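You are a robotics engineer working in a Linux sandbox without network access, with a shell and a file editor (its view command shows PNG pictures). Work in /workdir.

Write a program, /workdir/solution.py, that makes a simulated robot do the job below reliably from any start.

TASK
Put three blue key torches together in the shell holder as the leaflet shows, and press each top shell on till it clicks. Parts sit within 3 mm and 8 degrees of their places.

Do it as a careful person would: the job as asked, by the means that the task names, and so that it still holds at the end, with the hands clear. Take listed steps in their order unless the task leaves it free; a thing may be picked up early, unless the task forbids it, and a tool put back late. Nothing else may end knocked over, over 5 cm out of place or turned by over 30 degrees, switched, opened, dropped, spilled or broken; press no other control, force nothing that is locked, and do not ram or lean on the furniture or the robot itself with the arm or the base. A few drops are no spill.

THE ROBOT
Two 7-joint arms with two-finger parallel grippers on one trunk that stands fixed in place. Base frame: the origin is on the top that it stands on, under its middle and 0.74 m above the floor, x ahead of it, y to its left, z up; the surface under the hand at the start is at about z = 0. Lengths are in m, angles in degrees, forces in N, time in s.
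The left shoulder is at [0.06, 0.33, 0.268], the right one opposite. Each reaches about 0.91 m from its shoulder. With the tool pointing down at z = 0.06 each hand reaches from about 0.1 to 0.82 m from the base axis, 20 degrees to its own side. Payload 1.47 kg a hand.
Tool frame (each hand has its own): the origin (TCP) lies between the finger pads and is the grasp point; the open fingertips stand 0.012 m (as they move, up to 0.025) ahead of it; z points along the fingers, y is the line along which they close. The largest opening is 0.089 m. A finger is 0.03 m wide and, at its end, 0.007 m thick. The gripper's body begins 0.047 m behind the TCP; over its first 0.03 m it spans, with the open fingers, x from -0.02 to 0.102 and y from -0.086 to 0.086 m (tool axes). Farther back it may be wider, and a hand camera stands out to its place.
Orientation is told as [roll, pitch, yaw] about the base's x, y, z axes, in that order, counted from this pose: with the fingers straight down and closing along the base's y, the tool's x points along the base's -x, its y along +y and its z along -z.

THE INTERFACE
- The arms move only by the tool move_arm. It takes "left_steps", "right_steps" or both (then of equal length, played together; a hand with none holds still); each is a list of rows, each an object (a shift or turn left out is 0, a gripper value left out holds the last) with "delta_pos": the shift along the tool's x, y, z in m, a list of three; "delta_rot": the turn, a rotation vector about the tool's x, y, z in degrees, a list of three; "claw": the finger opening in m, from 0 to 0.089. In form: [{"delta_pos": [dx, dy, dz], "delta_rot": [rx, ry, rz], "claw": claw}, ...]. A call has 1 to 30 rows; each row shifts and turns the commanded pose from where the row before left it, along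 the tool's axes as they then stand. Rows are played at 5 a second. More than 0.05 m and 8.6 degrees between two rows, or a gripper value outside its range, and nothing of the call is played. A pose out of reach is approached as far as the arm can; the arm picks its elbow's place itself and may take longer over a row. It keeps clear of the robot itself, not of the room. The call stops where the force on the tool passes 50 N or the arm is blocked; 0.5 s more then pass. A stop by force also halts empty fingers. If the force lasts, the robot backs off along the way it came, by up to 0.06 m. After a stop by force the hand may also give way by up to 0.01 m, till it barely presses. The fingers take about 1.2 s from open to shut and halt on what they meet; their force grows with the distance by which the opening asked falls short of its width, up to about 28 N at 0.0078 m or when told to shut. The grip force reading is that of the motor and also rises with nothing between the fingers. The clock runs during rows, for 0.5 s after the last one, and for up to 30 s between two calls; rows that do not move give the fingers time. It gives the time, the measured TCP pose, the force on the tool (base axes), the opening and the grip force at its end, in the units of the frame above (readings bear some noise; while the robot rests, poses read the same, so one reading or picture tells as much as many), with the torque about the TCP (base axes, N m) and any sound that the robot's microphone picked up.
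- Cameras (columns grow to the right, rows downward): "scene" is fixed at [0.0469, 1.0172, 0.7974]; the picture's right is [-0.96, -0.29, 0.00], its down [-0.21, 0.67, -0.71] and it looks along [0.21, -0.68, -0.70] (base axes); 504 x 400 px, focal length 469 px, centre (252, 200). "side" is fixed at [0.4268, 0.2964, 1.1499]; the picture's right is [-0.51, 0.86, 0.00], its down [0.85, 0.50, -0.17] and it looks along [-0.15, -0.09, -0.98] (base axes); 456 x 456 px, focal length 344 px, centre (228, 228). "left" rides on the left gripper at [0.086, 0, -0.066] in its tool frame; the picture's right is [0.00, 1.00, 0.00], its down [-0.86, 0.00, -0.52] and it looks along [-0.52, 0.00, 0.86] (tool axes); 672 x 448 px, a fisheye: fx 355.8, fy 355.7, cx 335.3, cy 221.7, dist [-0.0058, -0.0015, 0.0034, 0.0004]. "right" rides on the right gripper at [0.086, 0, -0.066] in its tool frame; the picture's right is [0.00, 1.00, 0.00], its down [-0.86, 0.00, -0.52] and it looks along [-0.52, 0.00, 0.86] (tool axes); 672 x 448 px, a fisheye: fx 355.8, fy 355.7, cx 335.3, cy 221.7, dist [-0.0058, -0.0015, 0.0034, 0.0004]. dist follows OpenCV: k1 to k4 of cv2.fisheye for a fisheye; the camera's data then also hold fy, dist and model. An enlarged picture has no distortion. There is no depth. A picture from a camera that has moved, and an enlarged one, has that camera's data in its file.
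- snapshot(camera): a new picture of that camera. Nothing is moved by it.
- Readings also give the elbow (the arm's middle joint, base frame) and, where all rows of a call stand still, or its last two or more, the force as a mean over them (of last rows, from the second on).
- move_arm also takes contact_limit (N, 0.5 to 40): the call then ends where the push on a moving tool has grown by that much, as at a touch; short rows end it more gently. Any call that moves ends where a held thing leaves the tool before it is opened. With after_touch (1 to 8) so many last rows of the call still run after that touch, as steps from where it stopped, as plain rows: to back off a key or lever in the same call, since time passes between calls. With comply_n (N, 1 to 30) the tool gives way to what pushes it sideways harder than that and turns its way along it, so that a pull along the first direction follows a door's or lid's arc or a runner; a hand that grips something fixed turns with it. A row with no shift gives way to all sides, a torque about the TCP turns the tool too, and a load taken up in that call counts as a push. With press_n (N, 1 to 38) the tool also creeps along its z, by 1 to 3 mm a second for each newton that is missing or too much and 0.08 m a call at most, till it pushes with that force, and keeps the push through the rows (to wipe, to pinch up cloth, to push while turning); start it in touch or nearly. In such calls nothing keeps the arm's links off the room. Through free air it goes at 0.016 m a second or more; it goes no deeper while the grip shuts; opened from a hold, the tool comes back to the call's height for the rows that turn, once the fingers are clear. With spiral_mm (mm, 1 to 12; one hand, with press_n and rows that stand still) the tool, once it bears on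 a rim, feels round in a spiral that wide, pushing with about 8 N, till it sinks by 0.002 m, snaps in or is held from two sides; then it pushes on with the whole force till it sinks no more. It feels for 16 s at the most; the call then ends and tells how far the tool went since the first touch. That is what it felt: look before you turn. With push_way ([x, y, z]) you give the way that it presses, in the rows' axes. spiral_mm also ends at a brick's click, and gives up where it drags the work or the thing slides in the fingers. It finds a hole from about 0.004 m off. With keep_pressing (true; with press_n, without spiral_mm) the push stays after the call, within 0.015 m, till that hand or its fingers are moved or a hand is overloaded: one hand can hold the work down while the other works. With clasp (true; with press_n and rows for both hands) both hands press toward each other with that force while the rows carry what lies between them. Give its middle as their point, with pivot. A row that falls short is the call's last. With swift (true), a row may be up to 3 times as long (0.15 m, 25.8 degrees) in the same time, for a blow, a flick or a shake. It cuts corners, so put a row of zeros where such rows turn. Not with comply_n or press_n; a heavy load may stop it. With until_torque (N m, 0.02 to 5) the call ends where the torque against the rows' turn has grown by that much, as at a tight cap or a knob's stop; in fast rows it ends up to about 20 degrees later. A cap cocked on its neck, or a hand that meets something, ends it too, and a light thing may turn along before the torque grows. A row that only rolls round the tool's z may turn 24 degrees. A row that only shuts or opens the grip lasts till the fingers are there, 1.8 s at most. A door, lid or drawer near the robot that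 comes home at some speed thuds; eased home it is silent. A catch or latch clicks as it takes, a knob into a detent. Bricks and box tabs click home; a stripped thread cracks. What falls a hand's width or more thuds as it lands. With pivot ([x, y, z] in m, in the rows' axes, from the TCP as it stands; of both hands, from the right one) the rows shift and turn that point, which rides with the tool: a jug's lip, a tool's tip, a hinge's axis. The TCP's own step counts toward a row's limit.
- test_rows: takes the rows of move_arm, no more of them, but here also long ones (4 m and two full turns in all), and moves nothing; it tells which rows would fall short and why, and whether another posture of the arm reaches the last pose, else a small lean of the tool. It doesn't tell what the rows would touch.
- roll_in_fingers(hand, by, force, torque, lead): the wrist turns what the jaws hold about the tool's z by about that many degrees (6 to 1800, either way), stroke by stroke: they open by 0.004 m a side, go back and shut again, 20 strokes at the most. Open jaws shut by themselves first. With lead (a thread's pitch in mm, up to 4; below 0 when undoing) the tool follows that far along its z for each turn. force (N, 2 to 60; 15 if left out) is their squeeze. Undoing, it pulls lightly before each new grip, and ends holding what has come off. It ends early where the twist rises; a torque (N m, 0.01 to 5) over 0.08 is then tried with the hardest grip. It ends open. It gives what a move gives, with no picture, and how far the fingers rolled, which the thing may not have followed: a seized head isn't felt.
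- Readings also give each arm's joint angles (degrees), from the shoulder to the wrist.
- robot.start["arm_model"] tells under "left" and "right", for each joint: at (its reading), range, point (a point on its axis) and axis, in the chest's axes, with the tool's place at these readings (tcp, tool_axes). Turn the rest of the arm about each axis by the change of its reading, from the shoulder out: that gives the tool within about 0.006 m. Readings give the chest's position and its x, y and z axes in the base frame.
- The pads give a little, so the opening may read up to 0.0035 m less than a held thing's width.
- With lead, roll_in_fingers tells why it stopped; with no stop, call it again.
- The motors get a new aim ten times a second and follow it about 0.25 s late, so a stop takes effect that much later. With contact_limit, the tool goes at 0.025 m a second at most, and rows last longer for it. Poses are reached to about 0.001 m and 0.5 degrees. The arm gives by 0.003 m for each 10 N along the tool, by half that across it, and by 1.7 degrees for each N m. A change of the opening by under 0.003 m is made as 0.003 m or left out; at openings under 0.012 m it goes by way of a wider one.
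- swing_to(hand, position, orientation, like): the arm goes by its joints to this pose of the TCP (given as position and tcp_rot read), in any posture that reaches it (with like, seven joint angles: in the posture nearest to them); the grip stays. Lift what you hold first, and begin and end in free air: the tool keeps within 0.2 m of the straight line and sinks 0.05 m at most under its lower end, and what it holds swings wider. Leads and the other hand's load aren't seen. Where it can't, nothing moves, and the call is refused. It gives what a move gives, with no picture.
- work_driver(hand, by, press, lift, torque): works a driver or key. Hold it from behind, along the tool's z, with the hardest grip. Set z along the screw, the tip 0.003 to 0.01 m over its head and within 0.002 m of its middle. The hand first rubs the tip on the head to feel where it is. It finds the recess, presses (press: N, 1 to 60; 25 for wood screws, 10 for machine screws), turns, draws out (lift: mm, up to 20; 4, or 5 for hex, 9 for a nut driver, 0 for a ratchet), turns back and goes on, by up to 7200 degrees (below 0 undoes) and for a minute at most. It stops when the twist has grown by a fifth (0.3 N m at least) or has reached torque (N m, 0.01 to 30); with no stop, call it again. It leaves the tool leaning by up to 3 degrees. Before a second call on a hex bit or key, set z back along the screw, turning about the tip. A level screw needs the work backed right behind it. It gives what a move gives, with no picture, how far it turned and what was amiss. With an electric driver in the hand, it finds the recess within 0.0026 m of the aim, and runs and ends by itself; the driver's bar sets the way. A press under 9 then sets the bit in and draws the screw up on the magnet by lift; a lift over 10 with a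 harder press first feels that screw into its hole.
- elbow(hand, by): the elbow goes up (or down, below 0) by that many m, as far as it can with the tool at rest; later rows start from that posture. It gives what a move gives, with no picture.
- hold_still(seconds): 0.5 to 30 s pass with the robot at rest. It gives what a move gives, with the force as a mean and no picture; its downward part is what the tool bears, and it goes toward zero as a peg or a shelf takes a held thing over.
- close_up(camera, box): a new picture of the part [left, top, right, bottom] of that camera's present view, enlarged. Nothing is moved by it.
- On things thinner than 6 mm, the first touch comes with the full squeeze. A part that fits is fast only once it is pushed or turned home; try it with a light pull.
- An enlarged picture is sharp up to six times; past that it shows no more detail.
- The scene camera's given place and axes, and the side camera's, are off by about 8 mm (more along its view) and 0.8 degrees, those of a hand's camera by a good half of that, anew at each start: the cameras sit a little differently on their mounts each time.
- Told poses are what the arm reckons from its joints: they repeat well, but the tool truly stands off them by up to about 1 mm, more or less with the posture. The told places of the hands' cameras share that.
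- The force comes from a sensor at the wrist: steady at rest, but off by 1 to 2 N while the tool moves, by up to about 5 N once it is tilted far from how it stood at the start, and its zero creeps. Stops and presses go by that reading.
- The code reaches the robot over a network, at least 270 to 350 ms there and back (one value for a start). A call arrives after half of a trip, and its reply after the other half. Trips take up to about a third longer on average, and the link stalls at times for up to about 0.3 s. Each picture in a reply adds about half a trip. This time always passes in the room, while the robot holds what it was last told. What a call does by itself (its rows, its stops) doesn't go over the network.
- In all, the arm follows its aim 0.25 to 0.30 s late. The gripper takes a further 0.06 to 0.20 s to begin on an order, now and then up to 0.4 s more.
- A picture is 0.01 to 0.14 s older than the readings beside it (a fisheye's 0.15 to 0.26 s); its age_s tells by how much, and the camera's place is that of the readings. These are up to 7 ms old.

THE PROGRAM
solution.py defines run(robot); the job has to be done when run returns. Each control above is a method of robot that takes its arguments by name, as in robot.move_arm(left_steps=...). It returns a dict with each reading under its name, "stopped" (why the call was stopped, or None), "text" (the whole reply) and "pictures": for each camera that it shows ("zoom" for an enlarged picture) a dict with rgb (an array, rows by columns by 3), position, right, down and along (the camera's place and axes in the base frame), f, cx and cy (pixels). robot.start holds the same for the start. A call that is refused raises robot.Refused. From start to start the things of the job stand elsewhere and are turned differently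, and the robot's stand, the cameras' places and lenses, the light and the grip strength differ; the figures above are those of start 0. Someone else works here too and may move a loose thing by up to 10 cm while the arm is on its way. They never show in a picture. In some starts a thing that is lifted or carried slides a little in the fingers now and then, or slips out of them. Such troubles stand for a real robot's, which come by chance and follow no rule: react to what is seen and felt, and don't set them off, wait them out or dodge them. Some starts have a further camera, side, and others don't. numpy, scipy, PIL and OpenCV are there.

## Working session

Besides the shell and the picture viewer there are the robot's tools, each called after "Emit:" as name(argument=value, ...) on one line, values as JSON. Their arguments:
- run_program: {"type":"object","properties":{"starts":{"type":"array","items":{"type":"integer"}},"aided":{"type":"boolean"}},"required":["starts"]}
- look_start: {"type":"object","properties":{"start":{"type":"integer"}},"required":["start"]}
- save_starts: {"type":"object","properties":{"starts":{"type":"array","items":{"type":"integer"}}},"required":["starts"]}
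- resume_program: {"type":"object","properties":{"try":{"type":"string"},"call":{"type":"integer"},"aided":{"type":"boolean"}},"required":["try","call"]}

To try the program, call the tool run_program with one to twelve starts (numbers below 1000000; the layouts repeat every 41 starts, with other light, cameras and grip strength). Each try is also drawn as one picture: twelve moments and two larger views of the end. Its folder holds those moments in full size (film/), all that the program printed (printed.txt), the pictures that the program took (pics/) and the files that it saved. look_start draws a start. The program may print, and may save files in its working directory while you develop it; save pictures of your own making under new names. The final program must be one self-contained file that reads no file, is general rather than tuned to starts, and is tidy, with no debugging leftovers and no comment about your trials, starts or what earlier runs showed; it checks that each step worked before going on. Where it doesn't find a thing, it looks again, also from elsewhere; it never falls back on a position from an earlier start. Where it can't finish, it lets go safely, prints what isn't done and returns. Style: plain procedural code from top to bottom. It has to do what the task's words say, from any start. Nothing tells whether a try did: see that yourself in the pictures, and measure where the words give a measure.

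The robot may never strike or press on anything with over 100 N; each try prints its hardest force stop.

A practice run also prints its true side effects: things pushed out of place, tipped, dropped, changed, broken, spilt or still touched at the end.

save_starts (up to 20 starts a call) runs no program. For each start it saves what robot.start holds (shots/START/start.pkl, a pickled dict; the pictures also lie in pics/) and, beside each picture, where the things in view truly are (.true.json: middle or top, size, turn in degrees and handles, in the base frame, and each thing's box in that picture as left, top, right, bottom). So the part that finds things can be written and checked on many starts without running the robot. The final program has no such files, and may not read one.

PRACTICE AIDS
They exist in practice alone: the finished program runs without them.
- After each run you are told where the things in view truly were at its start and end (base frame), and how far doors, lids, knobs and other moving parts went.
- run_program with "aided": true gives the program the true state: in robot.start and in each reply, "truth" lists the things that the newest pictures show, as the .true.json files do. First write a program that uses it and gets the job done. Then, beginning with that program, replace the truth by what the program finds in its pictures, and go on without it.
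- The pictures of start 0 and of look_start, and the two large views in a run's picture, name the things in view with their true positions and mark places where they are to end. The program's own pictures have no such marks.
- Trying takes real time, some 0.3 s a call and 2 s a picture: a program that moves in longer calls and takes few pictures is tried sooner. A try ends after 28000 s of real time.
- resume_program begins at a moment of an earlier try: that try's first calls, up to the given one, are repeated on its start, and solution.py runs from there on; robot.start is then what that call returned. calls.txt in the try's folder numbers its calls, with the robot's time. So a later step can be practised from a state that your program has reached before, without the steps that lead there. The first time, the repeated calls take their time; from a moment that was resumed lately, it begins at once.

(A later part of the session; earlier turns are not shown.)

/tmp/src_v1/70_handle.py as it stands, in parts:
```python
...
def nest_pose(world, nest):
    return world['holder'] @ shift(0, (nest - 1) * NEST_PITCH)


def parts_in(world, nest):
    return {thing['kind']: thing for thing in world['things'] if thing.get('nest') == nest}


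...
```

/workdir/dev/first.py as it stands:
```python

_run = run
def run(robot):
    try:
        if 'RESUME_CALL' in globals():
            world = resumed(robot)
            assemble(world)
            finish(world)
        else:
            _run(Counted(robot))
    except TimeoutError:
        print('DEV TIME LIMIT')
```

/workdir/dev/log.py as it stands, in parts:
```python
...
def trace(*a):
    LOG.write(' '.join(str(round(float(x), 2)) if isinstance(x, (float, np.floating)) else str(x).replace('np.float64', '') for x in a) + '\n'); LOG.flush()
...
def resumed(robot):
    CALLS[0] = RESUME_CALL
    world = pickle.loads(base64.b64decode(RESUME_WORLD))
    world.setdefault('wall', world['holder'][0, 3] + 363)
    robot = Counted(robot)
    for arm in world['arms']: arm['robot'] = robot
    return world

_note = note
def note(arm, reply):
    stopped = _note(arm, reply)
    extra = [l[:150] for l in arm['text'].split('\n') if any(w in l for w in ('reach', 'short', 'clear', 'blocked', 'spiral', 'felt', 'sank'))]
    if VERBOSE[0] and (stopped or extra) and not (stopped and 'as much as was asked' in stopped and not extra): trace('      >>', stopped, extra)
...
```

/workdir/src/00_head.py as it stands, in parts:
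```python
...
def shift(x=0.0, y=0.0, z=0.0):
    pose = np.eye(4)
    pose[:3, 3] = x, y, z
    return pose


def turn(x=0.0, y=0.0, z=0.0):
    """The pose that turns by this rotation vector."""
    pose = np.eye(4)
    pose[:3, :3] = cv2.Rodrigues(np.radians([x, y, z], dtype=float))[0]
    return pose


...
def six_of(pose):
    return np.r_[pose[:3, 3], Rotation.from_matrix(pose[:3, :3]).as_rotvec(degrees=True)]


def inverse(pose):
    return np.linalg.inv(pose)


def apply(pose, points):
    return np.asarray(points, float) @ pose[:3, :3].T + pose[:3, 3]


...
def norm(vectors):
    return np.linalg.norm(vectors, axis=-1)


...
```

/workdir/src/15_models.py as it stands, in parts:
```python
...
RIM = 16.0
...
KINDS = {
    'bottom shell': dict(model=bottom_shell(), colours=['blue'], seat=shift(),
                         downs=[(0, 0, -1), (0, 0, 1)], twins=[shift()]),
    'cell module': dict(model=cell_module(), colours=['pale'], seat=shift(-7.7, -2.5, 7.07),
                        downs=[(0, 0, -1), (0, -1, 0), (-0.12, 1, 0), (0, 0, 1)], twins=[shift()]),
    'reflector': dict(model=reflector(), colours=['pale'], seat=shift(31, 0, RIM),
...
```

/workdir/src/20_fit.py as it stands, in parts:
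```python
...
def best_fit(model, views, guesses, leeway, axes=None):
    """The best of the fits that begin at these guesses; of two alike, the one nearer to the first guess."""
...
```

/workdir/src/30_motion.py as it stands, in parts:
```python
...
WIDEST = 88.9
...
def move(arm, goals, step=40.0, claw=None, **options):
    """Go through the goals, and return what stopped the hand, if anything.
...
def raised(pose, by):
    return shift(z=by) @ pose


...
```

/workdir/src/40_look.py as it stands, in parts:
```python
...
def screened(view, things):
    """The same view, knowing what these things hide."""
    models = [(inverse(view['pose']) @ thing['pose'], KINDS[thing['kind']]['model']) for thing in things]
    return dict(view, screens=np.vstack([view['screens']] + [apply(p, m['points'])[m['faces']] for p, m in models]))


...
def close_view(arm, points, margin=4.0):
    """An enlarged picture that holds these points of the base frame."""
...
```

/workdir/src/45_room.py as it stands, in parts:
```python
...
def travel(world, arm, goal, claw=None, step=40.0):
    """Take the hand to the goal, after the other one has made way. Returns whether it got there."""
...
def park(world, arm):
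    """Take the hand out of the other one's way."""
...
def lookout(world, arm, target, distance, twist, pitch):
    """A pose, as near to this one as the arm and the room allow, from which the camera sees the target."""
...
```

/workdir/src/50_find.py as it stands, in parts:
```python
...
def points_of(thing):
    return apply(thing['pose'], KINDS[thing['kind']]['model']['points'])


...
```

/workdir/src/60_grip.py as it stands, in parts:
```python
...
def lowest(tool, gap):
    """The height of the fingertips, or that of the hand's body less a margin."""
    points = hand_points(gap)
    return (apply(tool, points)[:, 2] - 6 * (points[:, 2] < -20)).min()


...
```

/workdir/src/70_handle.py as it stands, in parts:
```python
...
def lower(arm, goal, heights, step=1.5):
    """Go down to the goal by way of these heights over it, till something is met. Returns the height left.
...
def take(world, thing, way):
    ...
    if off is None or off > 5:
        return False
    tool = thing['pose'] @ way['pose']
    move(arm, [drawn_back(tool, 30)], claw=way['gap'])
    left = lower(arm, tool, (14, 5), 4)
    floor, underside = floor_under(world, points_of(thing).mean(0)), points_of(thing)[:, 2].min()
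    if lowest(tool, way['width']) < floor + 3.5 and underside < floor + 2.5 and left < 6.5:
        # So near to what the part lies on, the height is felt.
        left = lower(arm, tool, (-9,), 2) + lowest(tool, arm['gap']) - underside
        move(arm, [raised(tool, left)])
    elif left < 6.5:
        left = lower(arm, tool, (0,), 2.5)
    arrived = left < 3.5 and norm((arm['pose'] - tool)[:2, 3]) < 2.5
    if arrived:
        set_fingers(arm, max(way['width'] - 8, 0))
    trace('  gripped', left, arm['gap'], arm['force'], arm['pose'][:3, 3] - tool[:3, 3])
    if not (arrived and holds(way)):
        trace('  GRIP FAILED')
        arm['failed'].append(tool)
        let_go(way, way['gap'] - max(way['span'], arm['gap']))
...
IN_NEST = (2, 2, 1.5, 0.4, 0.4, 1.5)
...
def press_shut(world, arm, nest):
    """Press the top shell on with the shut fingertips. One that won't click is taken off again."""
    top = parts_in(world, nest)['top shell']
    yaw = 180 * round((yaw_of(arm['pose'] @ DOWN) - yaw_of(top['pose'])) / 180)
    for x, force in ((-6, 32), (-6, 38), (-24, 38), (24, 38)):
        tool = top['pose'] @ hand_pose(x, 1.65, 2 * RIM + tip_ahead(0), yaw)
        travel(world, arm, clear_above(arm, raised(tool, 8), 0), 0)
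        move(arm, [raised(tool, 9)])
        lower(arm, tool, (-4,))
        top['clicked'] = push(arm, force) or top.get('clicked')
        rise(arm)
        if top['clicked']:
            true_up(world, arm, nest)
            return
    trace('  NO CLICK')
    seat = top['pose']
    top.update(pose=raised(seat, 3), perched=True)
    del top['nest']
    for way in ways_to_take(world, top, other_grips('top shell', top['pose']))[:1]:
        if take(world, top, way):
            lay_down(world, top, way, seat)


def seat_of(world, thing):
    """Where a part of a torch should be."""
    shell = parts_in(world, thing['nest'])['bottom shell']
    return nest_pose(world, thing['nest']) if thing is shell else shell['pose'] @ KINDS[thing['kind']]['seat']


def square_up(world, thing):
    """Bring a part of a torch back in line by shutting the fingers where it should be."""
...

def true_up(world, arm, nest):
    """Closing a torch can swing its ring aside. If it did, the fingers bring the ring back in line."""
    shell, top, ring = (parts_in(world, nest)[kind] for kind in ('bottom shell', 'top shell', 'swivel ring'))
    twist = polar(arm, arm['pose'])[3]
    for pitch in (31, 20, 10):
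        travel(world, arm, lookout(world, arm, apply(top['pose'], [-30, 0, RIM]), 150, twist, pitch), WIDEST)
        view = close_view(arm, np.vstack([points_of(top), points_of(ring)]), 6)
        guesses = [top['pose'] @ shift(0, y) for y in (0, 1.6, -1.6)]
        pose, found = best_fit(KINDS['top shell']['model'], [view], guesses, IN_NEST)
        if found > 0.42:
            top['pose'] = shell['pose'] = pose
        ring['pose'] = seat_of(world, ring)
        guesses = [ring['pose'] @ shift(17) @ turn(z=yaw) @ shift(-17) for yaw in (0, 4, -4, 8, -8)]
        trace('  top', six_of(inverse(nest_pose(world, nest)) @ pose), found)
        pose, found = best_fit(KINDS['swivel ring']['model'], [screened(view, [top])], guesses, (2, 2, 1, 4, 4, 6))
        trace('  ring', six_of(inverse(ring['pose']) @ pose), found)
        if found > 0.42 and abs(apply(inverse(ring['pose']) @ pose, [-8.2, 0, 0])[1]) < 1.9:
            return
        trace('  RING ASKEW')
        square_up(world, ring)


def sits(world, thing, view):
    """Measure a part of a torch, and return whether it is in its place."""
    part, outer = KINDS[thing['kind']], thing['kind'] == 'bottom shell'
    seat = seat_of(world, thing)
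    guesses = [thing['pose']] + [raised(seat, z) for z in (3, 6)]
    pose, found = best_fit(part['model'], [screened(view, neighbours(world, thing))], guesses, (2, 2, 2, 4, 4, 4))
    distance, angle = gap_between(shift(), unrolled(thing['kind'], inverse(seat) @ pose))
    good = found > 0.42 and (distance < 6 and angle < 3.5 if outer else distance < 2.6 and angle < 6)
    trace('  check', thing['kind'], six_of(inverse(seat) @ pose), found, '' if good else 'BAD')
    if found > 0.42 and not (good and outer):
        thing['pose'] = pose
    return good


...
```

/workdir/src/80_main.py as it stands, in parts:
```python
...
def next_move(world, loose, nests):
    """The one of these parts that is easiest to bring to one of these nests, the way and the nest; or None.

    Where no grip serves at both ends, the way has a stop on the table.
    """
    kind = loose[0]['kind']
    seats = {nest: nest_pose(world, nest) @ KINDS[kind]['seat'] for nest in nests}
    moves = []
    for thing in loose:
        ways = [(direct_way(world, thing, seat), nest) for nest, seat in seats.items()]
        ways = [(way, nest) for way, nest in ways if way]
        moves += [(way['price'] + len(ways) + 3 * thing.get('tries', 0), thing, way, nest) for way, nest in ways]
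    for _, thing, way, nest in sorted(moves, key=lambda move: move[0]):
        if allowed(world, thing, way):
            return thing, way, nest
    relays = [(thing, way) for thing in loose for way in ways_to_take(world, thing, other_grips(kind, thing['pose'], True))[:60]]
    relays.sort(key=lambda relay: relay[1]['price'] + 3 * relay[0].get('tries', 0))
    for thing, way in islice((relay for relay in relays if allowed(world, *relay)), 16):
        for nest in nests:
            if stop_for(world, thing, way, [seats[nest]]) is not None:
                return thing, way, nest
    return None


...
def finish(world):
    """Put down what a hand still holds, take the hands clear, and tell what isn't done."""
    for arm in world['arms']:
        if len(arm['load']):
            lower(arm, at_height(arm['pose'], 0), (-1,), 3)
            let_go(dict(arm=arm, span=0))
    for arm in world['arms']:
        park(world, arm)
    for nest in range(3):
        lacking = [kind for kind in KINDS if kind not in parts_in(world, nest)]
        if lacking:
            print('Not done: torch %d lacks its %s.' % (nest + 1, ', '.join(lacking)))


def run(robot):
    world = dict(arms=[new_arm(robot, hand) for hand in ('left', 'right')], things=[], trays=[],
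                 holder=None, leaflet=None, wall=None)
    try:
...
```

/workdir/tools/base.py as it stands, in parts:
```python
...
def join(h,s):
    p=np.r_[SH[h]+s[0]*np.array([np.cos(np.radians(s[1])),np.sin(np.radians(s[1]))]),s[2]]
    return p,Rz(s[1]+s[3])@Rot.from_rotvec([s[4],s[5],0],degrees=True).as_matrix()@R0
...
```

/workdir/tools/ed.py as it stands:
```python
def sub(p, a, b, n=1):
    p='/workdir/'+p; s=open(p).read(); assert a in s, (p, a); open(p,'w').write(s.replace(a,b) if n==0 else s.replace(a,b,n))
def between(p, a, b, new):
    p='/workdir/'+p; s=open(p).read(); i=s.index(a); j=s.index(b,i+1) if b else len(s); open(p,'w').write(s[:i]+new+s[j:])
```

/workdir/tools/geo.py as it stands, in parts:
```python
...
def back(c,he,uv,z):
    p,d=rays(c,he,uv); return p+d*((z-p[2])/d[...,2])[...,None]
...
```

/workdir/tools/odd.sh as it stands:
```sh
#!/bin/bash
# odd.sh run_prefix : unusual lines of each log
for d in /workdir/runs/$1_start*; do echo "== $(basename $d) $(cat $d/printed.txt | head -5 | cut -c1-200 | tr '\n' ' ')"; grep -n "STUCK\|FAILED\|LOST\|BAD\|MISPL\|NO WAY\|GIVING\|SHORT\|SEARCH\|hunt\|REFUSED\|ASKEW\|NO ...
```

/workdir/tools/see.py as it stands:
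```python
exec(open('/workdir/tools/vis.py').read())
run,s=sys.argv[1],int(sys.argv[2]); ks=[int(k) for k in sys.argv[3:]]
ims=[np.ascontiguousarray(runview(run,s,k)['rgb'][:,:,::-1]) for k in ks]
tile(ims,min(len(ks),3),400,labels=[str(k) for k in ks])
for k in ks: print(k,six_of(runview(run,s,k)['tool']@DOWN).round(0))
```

Emit:
resume_program(try="083_start129", call=798)

```text
start 129: the program ran to its end; ended at 1880 s after 17 calls; force stops 0; side effects: none; picture: runs/085_start129/film.png
truly, at the start (base frame, m): bottom shell middle [0.603, 0.453, 0.01], turned -4.0 degrees; cell module middle [0.346, 0.348, 0.009], turned 97.0 degrees; lamp reflector middle [0.334, 0.023, 0.011], turned -84.0 degrees; large button middle [0.245, 0.402, 0.004], turned 92.0 degrees; swivel ring middle [0.268, -0.029, 0.013], turned 0.0 degrees; bottom shell middle [0.24, 0.229, 0.01], turned 43.0 degrees; cell module middle [0.139, 0.406, 0.009], turned -85.0 degrees; lamp reflector middle [0.158, 0.084, 0.012], turned -140.0 degrees; large button middle [0.15, 0.2, 0.004], turned -161.0 degrees; swivel ring middle [0.268, -0.085, 0.013], turned 0.0 degrees; bottom shell middle [0.563, 0.558, 0.01], turned -21.0 degrees; cell module middle [0.24, 0.529, 0.009], turned 58.0 degrees; lamp reflector middle [0.235, 0.11, 0.012], turned 72.0 degrees; large button middle [0.497, 0.418, 0.004], turned -145.0 degrees; swivel ring middle [0.268, -0.141, 0.013], turned 0.0 degrees; top shell middle [0.403, -0.264, 0.008], turned 116.0 degrees
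truly, at the end (base frame, m): bottom shell middle [0.385, 0.173, 0.018], turned 1.0 degrees; swivel ring middle [0.324, 0.086, 0.021], turned 13.0 degrees; bottom shell middle [0.385, 0.252, 0.018], turned 1.0 degrees; cell module middle [0.377, 0.246, 0.024], turned 1.0 degrees; large button middle [0.393, 0.265, 0.024], turned -38.0 degrees; swivel ring middle [0.324, 0.17, 0.024], turned 1.0 degrees; bottom shell middle [0.385, 0.093, 0.018], turned 1.0 degrees; lamp reflector middle [0.415, 0.249, 0.024], turned 1.0 degrees; large button middle [0.392, 0.105, 0.024], turned -37.0 degrees; swivel ring middle [0.324, 0.248, 0.024], turned 3.0 degrees; top shell middle [0.187, -0.012, 0.008], turned -71.0 degrees; top shell middle [0.385, 0.173, 0.032], turned 1.0 degrees; top shell middle [0.385, 0.093, 0.032], turned 1.0 degrees; parts rest middle [0.292, -0.085, 0.009], turned -90.0 degrees; leaflet middle [0.622, 0.149, 0.133], turned -94.0 degrees
```

```bash
cd /workdir; cat runs/085_start129/log.txt; python tools/see.py 085 129 0 1 2
```

```text
      >> None ['right hand out of reach, approached as far as the arm can: row 18 (row 18: joint 2 at its end (1 is at the shoulder); short by 0.006 m and 2.0 degrees']
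  unwind right fell short [21.2, -115.7, 5.6, 178.7, 20.8, 76.9, -46.7] [337.31  56.15  70.46 180.24  -0.    31.  ]
[0]   ring [  1.41  -2.95  -3.29 -57.38  14.19  19.94] 0.44
  unwind right None [132.8, 48.4, -71.4, 120.7, 35.7, 46.7, 66.5] [494.94  69.44  77.01  86.94   0.    20.  ]
[1]   ring [ 3.13  0.4   4.05 -1.75  5.46  5.04] 0.18
  unwind right None [-4.9, 31.5, 58.5, 120.8, -24.4, 43.3, -68.9] [497.64  49.23  81.31 267.15   0.    10.  ]
[2]   ring [ 1.27 -4.02 -3.07 54.73  0.43 13.81] 0.57
=== saved at call 815 cpu 7.71
0 [ 318.   56.   70.   33.   18. -120.]
1 [311.  99.  77. -27.   6. 154.]
2 [353.  75.  81.   3.  10. -44.]
```

View /workdir/v/m.png

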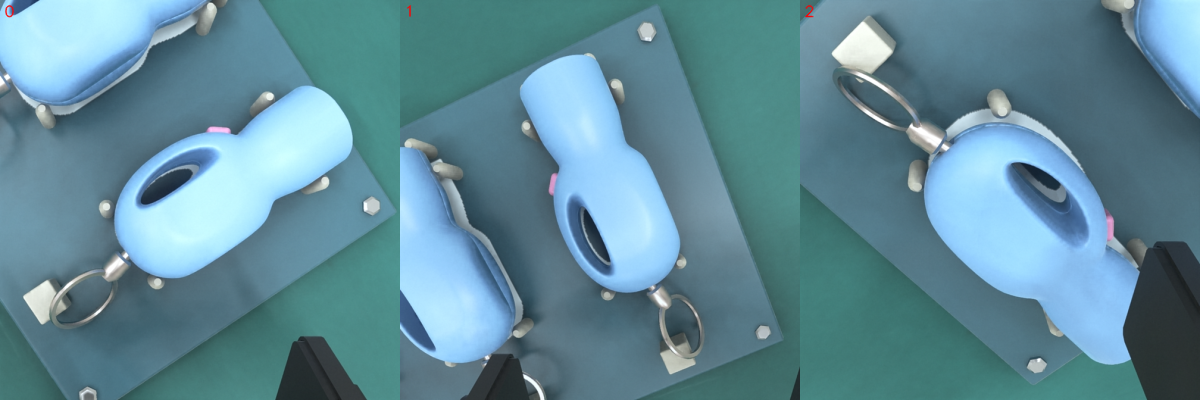

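```bash
cd /workdir; f() { sed -n "$2p" runs/083_start$1/log.txt | grep -v "confirm\|opened\|identify" | sed 's/  */ /g; s/\[ /[/g' | cut -c1-140; echo; }; f 128 250,275; grep -h "calibrated\|pads" runs/083_start125/log.txt | cut -c1-150; f 125 112,124; f 125 132,143; f 124 190,200; f 124 272,282; f 126 405,411; f 129 198,206
```

```text
button to 1 left price 0.0 
[83] look button left [226.19 813.38 -0.08 0.39 -0.56 81.32] moved [0.92 0. 0.4 -0.59 -0.85 -0.66] [0.83, 0.83, 0.83, 0.54]
 lower 5 [-0.05 0.14 4.92] [-0.14 -0.02 -0.08] [0.4 0.4 0.2] 24.0
 lower -9 [0.15 0.14 -1.68] [-0.14 -0.02 -0.08] [0.5 0.1 0.5] 24.0
 gripped 0.05 11.5 [0.37 0.2 0.12] [-0.15 -0.26 0.22]
[84] held [0.7 0.25 -0.93 -0.48 0.98 0.97] 0.71 gap 12.0
 grip off 1.48 -1.0 1.62
[85] nest 1 [0.16 0.75 -0.26 0.16 0.08 0.04] 0.69
 lower 5.5 [-0.53 0.58 5.38] [0.07 -0.33 0.14] [0.6 0.4 0.3] 12.0
 lower -3 [0.17 0.58 1.18] [0.07 -0.23 0.14] [0.1 -0.1 1.8] 12.0
 left button 1.18 spare 1.48 nudge (0, 0)
[86] nest 1 [0.57 -1.28 -0.52 0.07 0.09 1.03] 0.71
 check bottom shell [0.58 -1.28 -0.51 0.06 0.09 1.03] 0.71 
 check cell module [-0.46 0.46 -1.59 0.32 0.17 -0.07] 0.79 
 check button [-3.59 0.39 -6.39 8.86 6.77 -16.22] 0.33 BAD
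 check reflector [-0.72 0.45 -1.46 1.39 -0.37 0.17] 0.77 
[87] nest 1 [1.04 -0.71 -0.2 0.21 0.12 1.08] 0.69
[88] check button [2. 3.82 7.26 13.51 -8.34 -7.55] 0.33 BAD
 SQUARE UP button
 lower 0 [-1. -0.46 1.39] [-0.3 0.09 -0.03] [0.2 2. 1.2] 23.5
 unwind left None [-54.5, -28.9, 63.8, 158.7, 10.4, 33.7, 76.2] [316.88 -9.2 97.13 267.53 0. 20. ]
[89] nest 1 [0.61 -1.18 0.25 0.15 0.14 1.06] 0.69
[90] check button [0.11 -0.78 -0.22 -0.44 -0.68 0.67] 0.78 
=== saved at call 368 cpu 122.38

calibrated right [-3.51  3.6  -8.74  0.02 -0.41 -0.61 -0.46  4.42  7.95 -0.36  0.38 -0.41] 0.3
[9] pads [-0.37  0.33 -0.16  0.31] 0.53
calibrated right [-0.44 -0.61  0.02 -0.11  0.05 -0.03 -0.17  0.23 -0.16 -0.03  0.08  0.04] 0.28
calibrated left [-3.95  0.45 -7.18 -0.25  0.09  0.59 -0.18 -0.11  0.93 -0.01  0.1  -0.17] 0.26
[16] pads [ 0.2  -0.09 -1.14  0.03] 0.65
calibrated left [ 0.15 -0.56  1.1  -0.08 -0.03  0.01 -0.04  0.01 -0.71 -0.02 -0.05 -0.01] 0.31
[63] look cell module left [91.4 605.73 -1.3 -0.61 0.16 103.54] moved [0.59 -0.55 0.37 -0.58 0.17 -0.03] [0.87, 0.87, 0.87, 0.56]
 lower 5 [0.6 -0.2 5.08] [0.12 0.1 0.04] [0.6 -0.3 -0.2] 26.0
 lower 0 [-0.1 0.3 -0.02] [0.12 0.1 0.04] [0.4 -0.1 -0.1] 26.0
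 gripped -0.02 14.0 [0.18 -0.14 -0.08] [-0.3 0.3 -0.22]
[64] held [0.25 0.28 0.22 0.17 0.4 -0.11] 0.68 gap 14.0
 grip off 0 0.09 0.56
[65] nest 0 [0.27 -0.52 0.5 -0.07 0.12 0.13] 0.69
 lower 7.5 [0.87 0.06 7.92] [-0.35 -0.11 0.44] [0.2 -0.2 -0.4] 14.0
 lower -3 [0.57 -0.04 4.02] [-0.25 -0.11 0.44] [0.1 -0.3 0.2] 14.0
 left cell module 4.02 spare 0 nudge (0, 0)
 >> stopped in row 5 (left hand): it sank and bears again, or is held from two sides; the commanded pose is now the measured one ['stopped i
 SPIRAL [-1.93 -0.64 -1.88] [-0.07 0.48 4.9 ] ["left joints allow a turn about the tool's z of: [190.0, -210.0]", 'the left tool went since 

 lower 5 [0.35 -0.09 5.23] [-0.07 0.05 -0.3 ] [0.3 -0.1 -0.3] 20.4
 lower 0 [0.05 -0.19 0.53] [0.03 0.05 -0.3 ] [0.3 -0.3 -0.3] 20.4
 gripped 0.53 14.0 [0.23 -0.31 -0.16] [-0.25 -0.19 0.33]
[68] held [-0.44 0.38 -0.04 0. 0.5 -0.15] 0.75 gap 14.0
 grip off 0 0.37 0.58
[69] nest 1 [-0.37 -0.77 -0.22 -0.14 0.12 -0.38] 0.69
 lower 7.5 [0.41 0.24 7.68] [-0.26 -0.26 0.12] [0.3 -0.2 -0.3] 14.0
 lower -3 [0.61 0.14 3.78] [-0.26 -0.26 0.12] [0.2 -0.3 -0.4] 14.0
 left cell module 3.78 spare 0 nudge (0, 0)
 >> stopped in row 5 (left hand): it sank and bears again, or is held from two sides; the commanded pose is now the measured one ['stopped i
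 SPIRAL [-2.49 0.94 -0.92] [-0.12 -0.08 5.44] ["left joints allow a turn about the tool's z of: [180.0, -190.0]", 'the left tool went since 

=== saved at call 272 cpu 99.66
reflector to 0 left price 0.0 
[76] look reflector left [334.1 -91.63 12.13 15.17 -8.44 128.77] moved [1.02 -1.56 1.27 -0.59 0.06 0.19] [0.78, 0.78, 0.78, 0.25]
 lower 5 [0.06 -0.18 5.22] [-0.07 0.37 -0.05] [0. -0.1 -0.1] 39.6
 lower 0 [-0.54 0.32 -0.88] [0.03 -0.13 -0.05] [-0.1 -0.1 -0.5] 39.6
 gripped -0.88 27.6 [0.22 -0.13 -0.27] [-0.44 0.32 -0.68]
[77] held [-0.67 0.16 3.2 0.98 -3.07 0.16] 0.81 gap 26.8
 grip off 6.61 0.79 2.94
[78] nest 0 [-1.16 0.91 -0.01 -0.06 -0.34 -0.33] 0.7
 GIVING UP THIS GRIP
 lower 5 [-0.12 -0.34 5.41] [0.01 0.1 -0.07] [0.3 0. -0.5] 26.8

 left reflector 1.58 spare 1.82 nudge (0, 0)
[93] nest 2 [-1.93 0.09 -0.59 0.16 -0.16 0.18] 0.7
 check bottom shell [-1.93 0.09 -0.59 0.15 -0.17 0.18] 0.7 
 check cell module [3.24 0.37 -0.38 0.48 0.06 0.08] 0.7 BAD
 check reflector [0.32 0.12 -1.32 -1.01 -0.38 -0.6 ] 0.76 
[94] nest 2 [-1.31 0.11 -0.69 0.08 -0.12 0.14] 0.68
[95] check cell module [-0.24 0.09 -1. 0.14 -0.04 0.03] 0.83 
=== saved at call 392 cpu 132.15
button to 0 right price 0.0 
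[96] look button right [248.21 139.2 -0.1 -0.95 -0.98 -79.23] moved [-0.9 -1.29 -0.43 -1.93 -1.1 -0.57] [0.8, 0.8, 0.8, 0.5]

 check cell module [-0.73 0.16 -1.34 -0.07 0.06 -0.01] 0.72 
[111] look top shell left [566.43 -40.09 -16.07 0.82 -0.46 -97.48] moved [-0.73 0.69 1.03 0.44 1.63 0.36] [0.79, 0.79, 0.79, 0.14]
 lower 5 [-0.13 -0.45 4.68] [0.01 0.08 0.02] [0.4 0.4 0.8] 56.0
 lower -9 [0.47 -0.25 -2.42] [-0.09 0.08 0.02] [-0.2 0.4 1.4] 56.0
 gripped -0.36 36.0 [-0.12 0.03 1.44] [-0.63 -0.35 -0.12]
 GRIP FAILED

reflector to 0 left price 0.0 
[71] look reflector left [234.6 111.31 10.45 8.67 -12.37 71.57] moved [0.71 -0.7 -1.01 -0.37 -0.68 0.03] [0.78, 0.79, 0.79, 0.21]
 lower 5 [0.49 0.26 4.68] [-0.04 0.03 -0.02] [-0.4 0.6 0.4] 39.5
 lower 0 [0.29 0.06 0.08] [-0.04 0.03 -0.02] [-0.7 0.3 0.6] 39.5
 gripped 0.08 27.6 [-0.68 0.3 0.54] [0.19 0.16 0.08]
[72] held [-0.52 -0.05 3.25 0.58 -7.64 -0.47] 0.78 gap 27.3
 grip off 7.84 0.04 7.69
[73] nest 0 [-0.19 -0.64 -0.68 0.03 -0.28 0.23] 0.7
 GIVING UP THIS GRIP
```

```bash
cd /workdir; python - <<'E'
exec(open('tools/ed.py').read())
between('src/70_handle.py','def true_up(','def sits(','''def true_up(world, nest):
    """Return whether the ring of this closed torch is in line; if it has swung aside, the fingers bring it back."""
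    shell, top, ring = (parts_in(world, nest)[kind] for kind in ('bottom shell', 'top shell', 'swivel ring'))
    arm = min(world['arms'], key=lambda arm: norm(arm['shoulder'] - top['pose'][:3, 3]) + 200 * arm['parked'])
    for again, (twist, pitch) in enumerate(((180, 31), (240, 20), (120, 20), (180, 10))):
        if again:
            square_up(world, ring)
        travel(world, arm, lookout(world, arm, apply(top['pose'], [-30, 0, RIM]), 150, twist, pitch), WIDEST)
        view = close_view(arm, np.vstack([points_of(top), points_of(ring)]), 6)
        guesses = [top['pose'] @ shift(0, y) for y in (0, 1.6, -1.6)]
        pose, found = best_fit(KINDS['top shell']['model'], [view], guesses, IN_NEST)
        if found > 0.42:
            top['pose'] = shell['pose'] = pose
        seat = seat_of(world, ring)
        guesses = [seat @ shift(17) @ turn(z=yaw) @ shift(-17) for yaw in (0, 4, -4, 8, -8)]
        trace('  top', six_of(inverse(nest_pose(world, nest)) @ pose), found)
        pose, found = best_fit(KINDS['swivel ring']['model'], [screened(view, [top])], guesses, (2, 2, 1, 4, 4, 6))
        trace('  ring', six_of(inverse(seat) @ pose), found)
        if found > 0.42 and abs(apply(inverse(seat) @ pose, [-8.2, 0, 0])[1]) < 1.9:
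            return True
        trace('  RING ASKEW')
    return False


''')
sub('src/70_handle.py',"""        if top['clicked']:
            true_up(world, arm, nest)
            return
""","""        if top['clicked']:
            return
""")
sub('src/70_handle.py',"""        left = lower(arm, tool, (-9,), 2) + lowest(tool, arm['gap']) - underside
        move(arm, [raised(tool, left)])
""","""        left = lower(arm, tool, (-9,), 2)
        left = left + lowest(tool, arm['gap']) - underside if left > -8 else 0
        move(arm, [raised(tool, left)])
""")
sub('src/80_main.py',"""        moves += [(way['price'] + len(ways) + 3 * thing.get('tries', 0), thing, way, nest) for way, nest in ways]
""","""        for way, nest in ways:
            # The farthest nest comes first, so that nothing is carried over finished work.
            farther = norm((seats[nest] - thing['pose'])[:2, 3]) - norm((world['holder'] - thing['pose'])[:2, 3])
            moves.append((way['price'] + len(ways) + 3 * thing.get('tries', 0) - farther / 80, thing, way, nest))
""")
sub('src/80_main.py',"""    for arm in world['arms']:
        park(world, arm)
    for nest in range(3):
        lacking = [kind for kind in KINDS if kind not in parts_in(world, nest)]
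        if lacking:
            print('Not done: torch %d lacks its %s.' % (nest + 1, ', '.join(lacking)))
""","""    for nest in range(3):
        lacking = [kind for kind in KINDS if kind not in parts_in(world, nest)]
        if lacking:
            print('Not done: torch %d lacks its %s.' % (nest + 1, ', '.join(lacking)))
        elif not true_up(world, nest):
            print('Not done: the ring of torch %d is out of line.' % (nest + 1))
    for arm in world['arms']:
        park(world, arm)
""")
sub('src/80_main.py',"""Put down what a hand still holds, take the hands clear, and tell what isn't done.""","""Put down what a hand still holds, check the torches, tell what isn't done, and take the hands clear.""")
E
tools/build.sh dev/log.py dev/first.py
```

```text
2019 solution.py
```

Emit:
run_program(starts=[130,131,132,133,134,135,136])

```text
start 130: the program ran to its end; ended at 1499 s after 646 calls; force stops 0; side effects: none; picture: runs/086_start130/film.png
truly, at the start (base frame, m): bottom shell middle [0.331, 0.254, 0.01], turned -5.0 degrees; cell module middle [0.551, 0.402, 0.009], turned -45.0 degrees; lamp reflector middle [0.369, -0.145, 0.012], turned 27.0 degrees; large button middle [0.259, 0.306, 0.004], turned 39.0 degrees; swivel ring middle [0.262, -0.133, 0.013], turned -4.0 degrees; bottom shell middle [0.278, 0.401, 0.01], turned 93.0 degrees; cell module middle [0.48, 0.229, 0.009], turned -119.0 degrees; lamp reflector middle [0.131, -0.195, 0.011], turned -148.0 degrees; large button middle [0.417, 0.267, 0.004], turned 12.0 degrees; swivel ring middle [0.257, -0.189, 0.013], turned -4.0 degrees; bottom shell middle [0.462, 0.482, 0.01], turned 92.0 degrees; cell module middle [0.466, 0.341, 0.009], turned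 -85.0 degrees; lamp reflector middle [0.305, -0.09, 0.012], turned 30.0 degrees; large button middle [0.342, 0.334, 0.004], turned -85.0 degrees; swivel ring middle [0.253, -0.245, 0.013], turned -4.0 degrees; top shell middle [0.145, 0.09, 0.008], turned 67.0 degrees
truly, at the end (base frame, m): bottom shell middle [0.384, -0.007, 0.018], turned 1.0 degrees; cell module middle [0.376, 0.067, 0.024], turned 0.0 degrees; lamp reflector middle [0.415, 0.15, 0.024], turned 2.0 degrees; large button middle [0.391, 0.166, 0.024], turned -39.0 degrees; swivel ring middle [0.323, 0.069, 0.024], turned 3.0 degrees; bottom shell middle [0.384, 0.153, 0.018], turned 1.0 degrees; cell module middle [0.376, 0.148, 0.024], turned 1.0 degrees; lamp reflector middle [0.415, -0.009, 0.024], turned 0.0 degrees; large button middle [0.392, 0.006, 0.024], turned -38.0 degrees; swivel ring middle [0.323, 0.151, 0.024], turned 1.0 degrees; bottom shell middle [0.384, 0.073, 0.018], turned 1.0 degrees; cell module middle [0.377, -0.012, 0.024], turned 1.0 degrees; lamp reflector middle [0.414, 0.07, 0.024], turned 1.0 degrees; large button middle [0.392, 0.086, 0.024], turned -38.0 degrees; swivel ring middle [0.324, -0.01, 0.024], turned 3.0 degrees; top shell middle [0.384, -0.007, 0.032], turned 1.0 degrees

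start 131: the program ran to its end; ended at 1434 s after 634 calls; force stops 0; side effects: none; picture: runs/086_start131/film.png
truly, at the start (base frame, m): bottom shell middle [0.135, 0.177, 0.01], turned -62.0 degrees; cell module middle [0.488, 0.027, 0.009], turned 161.0 degrees; lamp reflector middle [0.183, -0.011, 0.012], turned 68.0 degrees; large button middle [0.479, 0.211, 0.004], turned -177.0 degrees; swivel ring middle [0.25, -0.199, 0.013], turned -14.0 degrees; bottom shell middle [0.434, 0.286, 0.01], turned 37.0 degrees; cell module middle [0.229, -0.059, 0.009], turned -49.0 degrees; lamp reflector middle [0.49, -0.08, 0.012], turned -161.0 degrees; large button middle [0.35, 0.127, 0.004], turned 86.0 degrees; swivel ring middle [0.237, -0.254, 0.013], turned -14.0 degrees; bottom shell middle [0.471, 0.43, 0.01], turned -128.0 degrees; cell module middle [0.467, 0.136, 0.009], turned 96.0 degrees; lamp reflector middle [0.505, -0.409, 0.012], turned 19.0 degrees; large button middle [0.182, -0.042, 0.004], turned 43.0 degrees; swivel ring middle [0.223, -0.308, 0.013], turned -14.0 degrees; top shell middle [0.456, -0.21, 0.008], turned 10.0 degrees
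truly, at the end (base frame, m): bottom shell middle [0.385, 0.052, 0.018], turned 1.0 degrees; cell module middle [0.375, -0.032, 0.024], turned 0.0 degrees; lamp reflector middle [0.415, -0.111, 0.024], turned 1.0 degrees; swivel ring middle [0.323, 0.05, 0.024], turned 0.0 degrees; bottom shell middle [0.384, -0.107, 0.018], turned 0.0 degrees; cell module middle [0.377, 0.046, 0.024], turned 0.0 degrees; lamp reflector middle [0.414, -0.029, 0.024], turned 0.0 degrees; large button middle [0.391, -0.013, 0.024], turned -39.0 degrees; swivel ring middle [0.322, -0.028, 0.024], turned 0.0 degrees; bottom shell middle [0.383, -0.026, 0.018], turned 0.0 degrees; cell module middle [0.376, -0.113, 0.024], turned 0.0 degrees; lamp reflector middle [0.416, 0.049, 0.024], turned 1.0 degrees; large button middle [0.393, 0.065, 0.024], turned -39.0 degrees; swivel ring middle [0.323, -0.11, 0.024], turned 1.0 degrees; top shell middle [0.383, -0.026, 0.032], turned 0.0 degrees; top shell middle [0.385, 0.052, 0.032], turned 1.0 degrees

start 132: the program ran to its end; ended at 3150 s after 1122 calls; force stops 0; side effects: none; picture: runs/086_start132/film.png
truly, at the start (base frame, m): bottom shell middle [0.004, 0.502, 0.01], turned -165.0 degrees; cell module middle [0.314, 0.596, 0.009], turned 79.0 degrees; lamp reflector middle [0.068, 0.035, 0.012], turned -37.0 degrees; large button middle [0.438, 0.47, 0.004], turned 18.0 degrees; swivel ring middle [0.227, 0.009, 0.013], turned 4.0 degrees; bottom shell middle [0.245, 0.476, 0.01], turned 3.0 degrees; cell module middle [0.438, 0.359, 0.009], turned 16.0 degrees; lamp reflector middle [0.171, 0.089, 0.011], turned -55.0 degrees; swivel ring middle [0.231, -0.047, 0.013], turned 4.0 degrees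; bottom shell middle [0.377, 0.483, 0.01], turned 90.0 degrees; cell module middle [0.431, 0.252, 0.009], turned 152.0 degrees; lamp reflector middle [0.195, 0.167, 0.012], turned -137.0 degrees; large button middle [0.097, 0.469, 0.004], turned -10.0 degrees; swivel ring middle [0.235, -0.102, 0.013], turned 4.0 degrees; top shell middle [0.395, 0.0, 0.008], turned -16.0 degrees; top shell middle [0.451, -0.145, 0.008], turned 161.0 degrees
truly, at the end (base frame, m): bottom shell middle [0.335, 0.304, 0.018], turned 0.0 degrees; cell module middle [0.328, 0.137, 0.024], turned 1.0 degrees; lamp reflector middle [0.366, 0.14, 0.024], turned -1.0 degrees; large button middle [0.343, 0.155, 0.024], turned -38.0 degrees; swivel ring middle [0.227, 0.009, 0.013], turned 4.0 degrees; bottom shell middle [0.335, 0.223, 0.018], turned 0.0 degrees; cell module middle [0.327, 0.217, 0.024], turned 1.0 degrees; lamp reflector middle [0.365, 0.219, 0.024], turned 2.0 degrees; swivel ring middle [0.274, 0.14, 0.024], turned 2.0 degrees; bottom shell middle [0.335, 0.143, 0.018], turned 1.0 degrees; cell module middle [0.327, 0.298, 0.024], turned 0.0 degrees; lamp reflector middle [0.366, 0.301, 0.024], turned 0.0 degrees; large button middle [0.342, 0.235, 0.024], turned -39.0 degrees; swivel ring middle [0.274, 0.221, 0.024], turned 0.0 degrees; top shell middle [0.335, 0.223, 0.032], turned 0.0 degrees; top shell middle [0.335, 0.143, 0.032], turned 1.0 degrees
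Not done: torch 3 lacks its button, swivel ring, top shell.

start 133: the program ran to its end; ended at 1478 s after 648 calls; force stops 0; side effects: none; picture: runs/086_start133/film.png
truly, at the start (base frame, m): bottom shell middle [0.194, 0.268, 0.01], turned -34.0 degrees; cell module middle [0.18, 0.001, 0.009], turned -136.0 degrees; lamp reflector middle [0.247, -0.063, 0.012], turned -136.0 degrees; large button middle [0.255, -0.021, 0.004], turned 63.0 degrees; swivel ring middle [0.275, -0.231, 0.013], turned 4.0 degrees; bottom shell middle [0.507, 0.254, 0.01], turned -23.0 degrees; cell module middle [0.304, 0.169, 0.009], turned -96.0 degrees; lamp reflector middle [0.126, -0.253, 0.012], turned -9.0 degrees; large button middle [0.201, 0.092, 0.004], turned 145.0 degrees; swivel ring middle [0.278, -0.287, 0.013], turned 4.0 degrees; bottom shell middle [0.399, 0.16, 0.01], turned 97.0 degrees; cell module middle [0.497, 0.117, 0.009], turned 48.0 degrees; lamp reflector middle [0.485, -0.104, 0.012], turned -53.0 degrees; large button middle [0.256, 0.411, 0.004], turned -44.0 degrees; swivel ring middle [0.282, -0.342, 0.013], turned 4.0 degrees; top shell middle [0.07, -0.15, 0.008], turned 24.0 degrees
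truly, at the end (base frame, m): bottom shell middle [0.384, 0.053, 0.018], turned 1.0 degrees; cell module middle [0.376, 0.047, 0.024], turned 1.0 degrees; lamp reflector middle [0.415, 0.05, 0.024], turned 0.0 degrees; large button middle [0.392, 0.066, 0.024], turned -38.0 degrees; swivel ring middle [0.324, -0.031, 0.024], turned 2.0 degrees; bottom shell middle [0.385, -0.028, 0.018], turned 1.0 degrees; cell module middle [0.377, -0.114, 0.024], turned 2.0 degrees; lamp reflector middle [0.416, -0.11, 0.024], turned 1.0 degrees; swivel ring middle [0.324, 0.05, 0.024], turned 5.0 degrees; bottom shell middle [0.385, -0.108, 0.018], turned 1.0 degrees; cell module middle [0.377, -0.033, 0.024], turned 1.0 degrees; lamp reflector middle [0.416, -0.031, 0.024], turned 2.0 degrees; large button middle [0.393, -0.015, 0.024], turned -39.0 degrees; swivel ring middle [0.324, -0.11, 0.024], turned -2.0 degrees; top shell middle [0.385, -0.108, 0.032], turned 1.0 degrees; top shell middle [0.384, 0.053, 0.032], turned 1.0 degrees

start 134: the program ran to its end; ended at 1301 s after 623 calls; force stops 0; side effects: none; picture: runs/086_start134/film.png
truly, at the start (base frame, m): bottom shell middle [0.234, 0.467, 0.01], turned 72.0 degrees; cell module middle [0.183, 0.171, 0.009], turned -156.0 degrees; lamp reflector middle [0.151, 0.012, 0.012], turned 23.0 degrees; large button middle [0.187, -0.038, 0.004], turned 169.0 degrees; swivel ring middle [0.247, -0.209, 0.013], turned 15.0 degrees; bottom shell middle [0.305, 0.283, 0.01], turned 116.0 degrees; cell module middle [0.436, 0.127, 0.009], turned -21.0 degrees; lamp reflector middle [0.065, -0.063, 0.012], turned 89.0 degrees; large button middle [0.428, -0.041, 0.004], turned -126.0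 degrees; swivel ring middle [0.262, -0.263, 0.013], turned 15.0 degrees; bottom shell middle [0.333, 0.462, 0.01], turned 170.0 degrees; cell module middle [0.393, 0.207, 0.009], turned 120.0 degrees; lamp reflector middle [0.379, -0.143, 0.012], turned 13.0 degrees; large button middle [0.2, 0.012, 0.004], turned -117.0 degrees; swivel ring middle [0.276, -0.317, 0.013], turned 15.0 degrees; top shell middle [0.051, -0.163, 0.008], turned -97.0 degrees
truly, at the end (base frame, m): bottom shell middle [0.334, 0.103, 0.018], turned 1.0 degrees; cell module middle [0.326, 0.097, 0.024], turned 1.0 degrees; lamp reflector middle [0.365, -0.06, 0.024], turned 1.0 degrees; large button middle [0.343, 0.035, 0.024], turned -38.0 degrees; swivel ring middle [0.274, -0.06, 0.024], turned 1.0 degrees; bottom shell middle [0.335, -0.057, 0.018], turned 1.0 degrees; cell module middle [0.328, 0.016, 0.024], turned 2.0 degrees; lamp reflector middle [0.365, 0.019, 0.024], turned 1.0 degrees; swivel ring middle [0.274, 0.02, 0.024], turned -1.0 degrees; bottom shell middle [0.335, 0.022, 0.018], turned 1.0 degrees; cell module middle [0.327, -0.063, 0.024], turned 1.0 degrees; lamp reflector middle [0.365, 0.1, 0.024], turned 1.0 degrees; large button middle [0.342, 0.116, 0.024], turned -39.0 degrees; swivel ring middle [0.273, 0.1, 0.024], turned 1.0 degrees; top shell middle [0.335, -0.057, 0.032], turned 1.0 degrees; top shell middle [0.334, 0.103, 0.032], turned 1.0 degrees

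start 135: the program ran to its end; ended at 1273 s after 597 calls; force stops 0; side effects: none; picture: runs/086_start135/film.png
truly, at the start (base frame, m): bottom shell middle [0.292, 0.316, 0.01], turned -19.0 degrees; cell module middle [0.383, 0.472, 0.009], turned 39.0 degrees; lamp reflector middle [0.093, 0.001, 0.011], turned 86.0 degrees; large button middle [0.453, 0.059, 0.004], turned 74.0 degrees; swivel ring middle [0.276, -0.064, 0.013], turned -1.0 degrees; bottom shell middle [0.288, 0.452, 0.01], turned -66.0 degrees; cell module middle [0.209, 0.559, 0.009], turned -120.0 degrees; lamp reflector middle [0.173, 0.181, 0.012], turned -108.0 degrees; large button middle [0.203, 0.39, 0.004], turned -164.0 degrees; swivel ring middle [0.275, -0.12, 0.013], turned -1.0 degrees; bottom shell middle [0.412, 0.531, 0.01], turned -3.0 degrees; cell module middle [0.438, 0.233, 0.009], turned -135.0 degrees; lamp reflector middle [0.148, -0.038, 0.012], turned 24.0 degrees; swivel ring middle [0.274, -0.176, 0.013], turned -1.0 degrees; top shell middle [0.155, -0.194, 0.008], turned -109.0 degrees; top shell middle [0.458, -0.199, 0.008], turned 175.0 degrees
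truly, at the end (base frame, m): bottom shell middle [0.334, 0.123, 0.018], turned 1.0 degrees; cell module middle [0.327, 0.037, 0.024], turned 0.0 degrees; lamp reflector middle [0.364, 0.12, 0.024], turned 0.0 degrees; large button middle [0.341, 0.136, 0.024], turned -38.0 degrees; swivel ring middle [0.276, -0.064, 0.013], turned -1.0 degrees; bottom shell middle [0.334, 0.043, 0.018], turned 1.0 degrees; cell module middle [0.326, 0.118, 0.024], turned 1.0 degrees; lamp reflector middle [0.365, 0.04, 0.024], turned 1.0 degrees; large button middle [0.342, 0.056, 0.024], turned -38.0 degrees; swivel ring middle [0.273, 0.04, 0.024], turned 2.0 degrees; bottom shell middle [0.335, 0.204, 0.018], turned 0.0 degrees; cell module middle [0.328, 0.198, 0.024], turned 0.0 degrees; lamp reflector middle [0.366, 0.201, 0.024], turned 0.0 degrees; large button middle [0.027, 0.246, 0.004], turned 92.0 degrees; swivel ring middle [0.273, 0.12, 0.024], turned 5.0 degrees; top shell middle [0.155, -0.194, 0.008], turned -109.0 degrees
Not done: torch 3 lacks its button, swivel ring, top shell.

start 136: the program ran to its end; ended at 1316 s after 612 calls; force stops 0; side effects: none; picture: runs/086_start136/film.png
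truly, at the start (base frame, m): bottom shell middle [0.433, 0.399, 0.01], turned 65.0 degrees; cell module middle [0.494, 0.174, 0.009], turned -179.0 degrees; lamp reflector middle [0.203, 0.169, 0.012], turned -169.0 degrees; large button middle [0.3, 0.357, 0.004], turned 31.0 degrees; swivel ring middle [0.268, -0.029, 0.013], turned 0.0 degrees; bottom shell middle [0.259, 0.275, 0.01], turned -109.0 degrees; cell module middle [0.224, 0.406, 0.009], turned -108.0 degrees; lamp reflector middle [0.056, 0.06, 0.012], turned 10.0 degrees; large button middle [0.193, 0.048, 0.004], turned -114.0 degrees; swivel ring middle [0.268, -0.085, 0.013], turned 0.0 degrees; bottom shell middle [0.397, 0.581, 0.01], turned 100.0 degrees; cell module middle [0.589, 0.433, 0.009], turned 73.0 degrees; lamp reflector middle [0.234, 0.175, 0.012], turned -38.0 degrees; large button middle [0.167, 0.27, 0.004], turned 172.0 degrees; swivel ring middle [0.268, -0.141, 0.013], turned 0.0 degrees; top shell middle [0.22, -0.254, 0.008], turned 157.0 degrees
truly, at the end (base frame, m): bottom shell middle [0.384, 0.173, 0.018], turned 0.0 degrees; cell module middle [0.376, 0.087, 0.024], turned 1.0 degrees; lamp reflector middle [0.415, 0.25, 0.024], turned 1.0 degrees; swivel ring middle [0.324, 0.172, 0.024], turned 1.0 degrees; bottom shell middle [0.385, 0.252, 0.018], turned 1.0 degrees; cell module middle [0.377, 0.246, 0.024], turned 1.0 degrees; lamp reflector middle [0.415, 0.169, 0.024], turned 1.0 degrees; large button middle [0.393, 0.265, 0.024], turned -38.0 degrees; swivel ring middle [0.324, 0.25, 0.024], turned 1.0 degrees; bottom shell middle [0.385, 0.093, 0.018], turned 0.0 degrees; lamp reflector middle [0.415, 0.09, 0.024], turned 0.0 degrees; large button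 middle [0.392, 0.186, 0.024], turned -40.0 degrees; swivel ring middle [0.324, 0.091, 0.024], turned -1.0 degrees; top shell middle [0.385, 0.093, 0.032], turned 0.0 degrees; top shell middle [0.385, 0.252, 0.032], turned 1.0 degrees; top shell middle [0.384, 0.173, 0.032], turned 0.0 degrees
```

```bash
cd /workdir; tools/odd.sh 086 10 | grep -v "SPIRAL\|FELL SHORT.*stop"
```

```text
== 086_start130 
374: FELL SHORT left [378.46 -22.03 73.72 22.2 0.06 0. ] [-12.5, 13.7, 42.1, 132.7, -15.0, 37.7, -106.5] ((88.5713248498304), (32.63546274489138)) sto
375: LOST top shell [460.28 111.48 32.08 -0.37 0.05 32.81] 36.4 time: 1099.6 ng left the tool; the commanded pose is now the measured one
393: LOST top shell [460.69 -119.61 33.14 0.08 -1.18 -174.66] 34.8 time: 1150.4 ng left the tool; the commanded pose is now the measured one
432: FELL SHORT left [512.68 -52.57 72.7 232.74 -0.06 -0. ] [55.8, -11.9, 12.6, 158.7, 5.9, 33.7, 116.0] ((223.56300384487614), (52.638098276613434)) 
433: LOST top shell [188.48 44.78 32.82 0.65 0.38 52.84] 36.4 time: 1257.2 ng left the tool; the commanded pose is now the measured one
== 086_start131 
== 086_start132 Not done: torch 3 lacks its button, swivel ring, top shell. 
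301: GRIP FAILED
311:[115] [116] [117] [118] [119] hunt button [323.84 220.91 18. ] 45 [] False
312:hunt button [323.84 220.91 18. ] 45 [] False
313:[120] [121] [122] hunt button [324.12 140.91 18. ] 45 [] False
314:hunt button [324.12 140.91 18. ] 45 [] False
315:[123] [124] [125] hunt button [323.56 300.91 18. ] 45 [] False
316:hunt button [323.56 300.91 18. ] 45 [] False
317:[126] [127] [128] hunt button [248.91 13.74 18. ] 45 [] False
318:hunt button [248.91 13.74 18. ] 45 [] False
== 086_start133 
131: STUCK
407: FELL SHORT right [442.35 37.36 73.91 322.87 -0.07 -0.06] [16.4, 2.7, 15.9, 142.8, -1.6, 34.6, -113.0] ((55.67503901562928), (33.633852792696956))
408: LOST top shell [406.88 -126.17 33.22 -0.39 -0.37 -33.64] 34.3 time: 1214.6 ng left the tool; the commanded pose is now the measured one
416:hunt top shell [438.99 -136.21 18. ] 20 [(-0.0), (0.19), (0.1), (0.12)] [424.92 -112.74 59.63 161.77 -15.72 -18.71]
422:hunt top shell [438.99 -136.21 18. ] 20 [(0.85), (0.85), (0.85), (0.38), (0.85)] [411.91 -113.45 14.98 30.99 12.22 -26.32]
== 086_start134 
289: SWING REFUSED it found no way there; nothing moved
290: SWING REFUSED it found no way there; nothing moved
291: SWING REFUSED it found no way there; nothing moved
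292: SWING REFUSED it found no way there; nothing moved
294: FELL SHORT left [667.52 -44.79 78.64 44.75 0. 36.16] [47.5, 60.6, -7.9, 43.4, -156.9, -94.7, 40.6] ((115.14565150201571), (11.960240806232635)) f
295: STOP FAILED
== 086_start135 Not done: torch 3 lacks its button, swivel ring, top shell. 
300:NO WAY button
316:NO WAY button
330:NO WAY button
344:NO WAY button
== 086_start136 
249: STUCK
```

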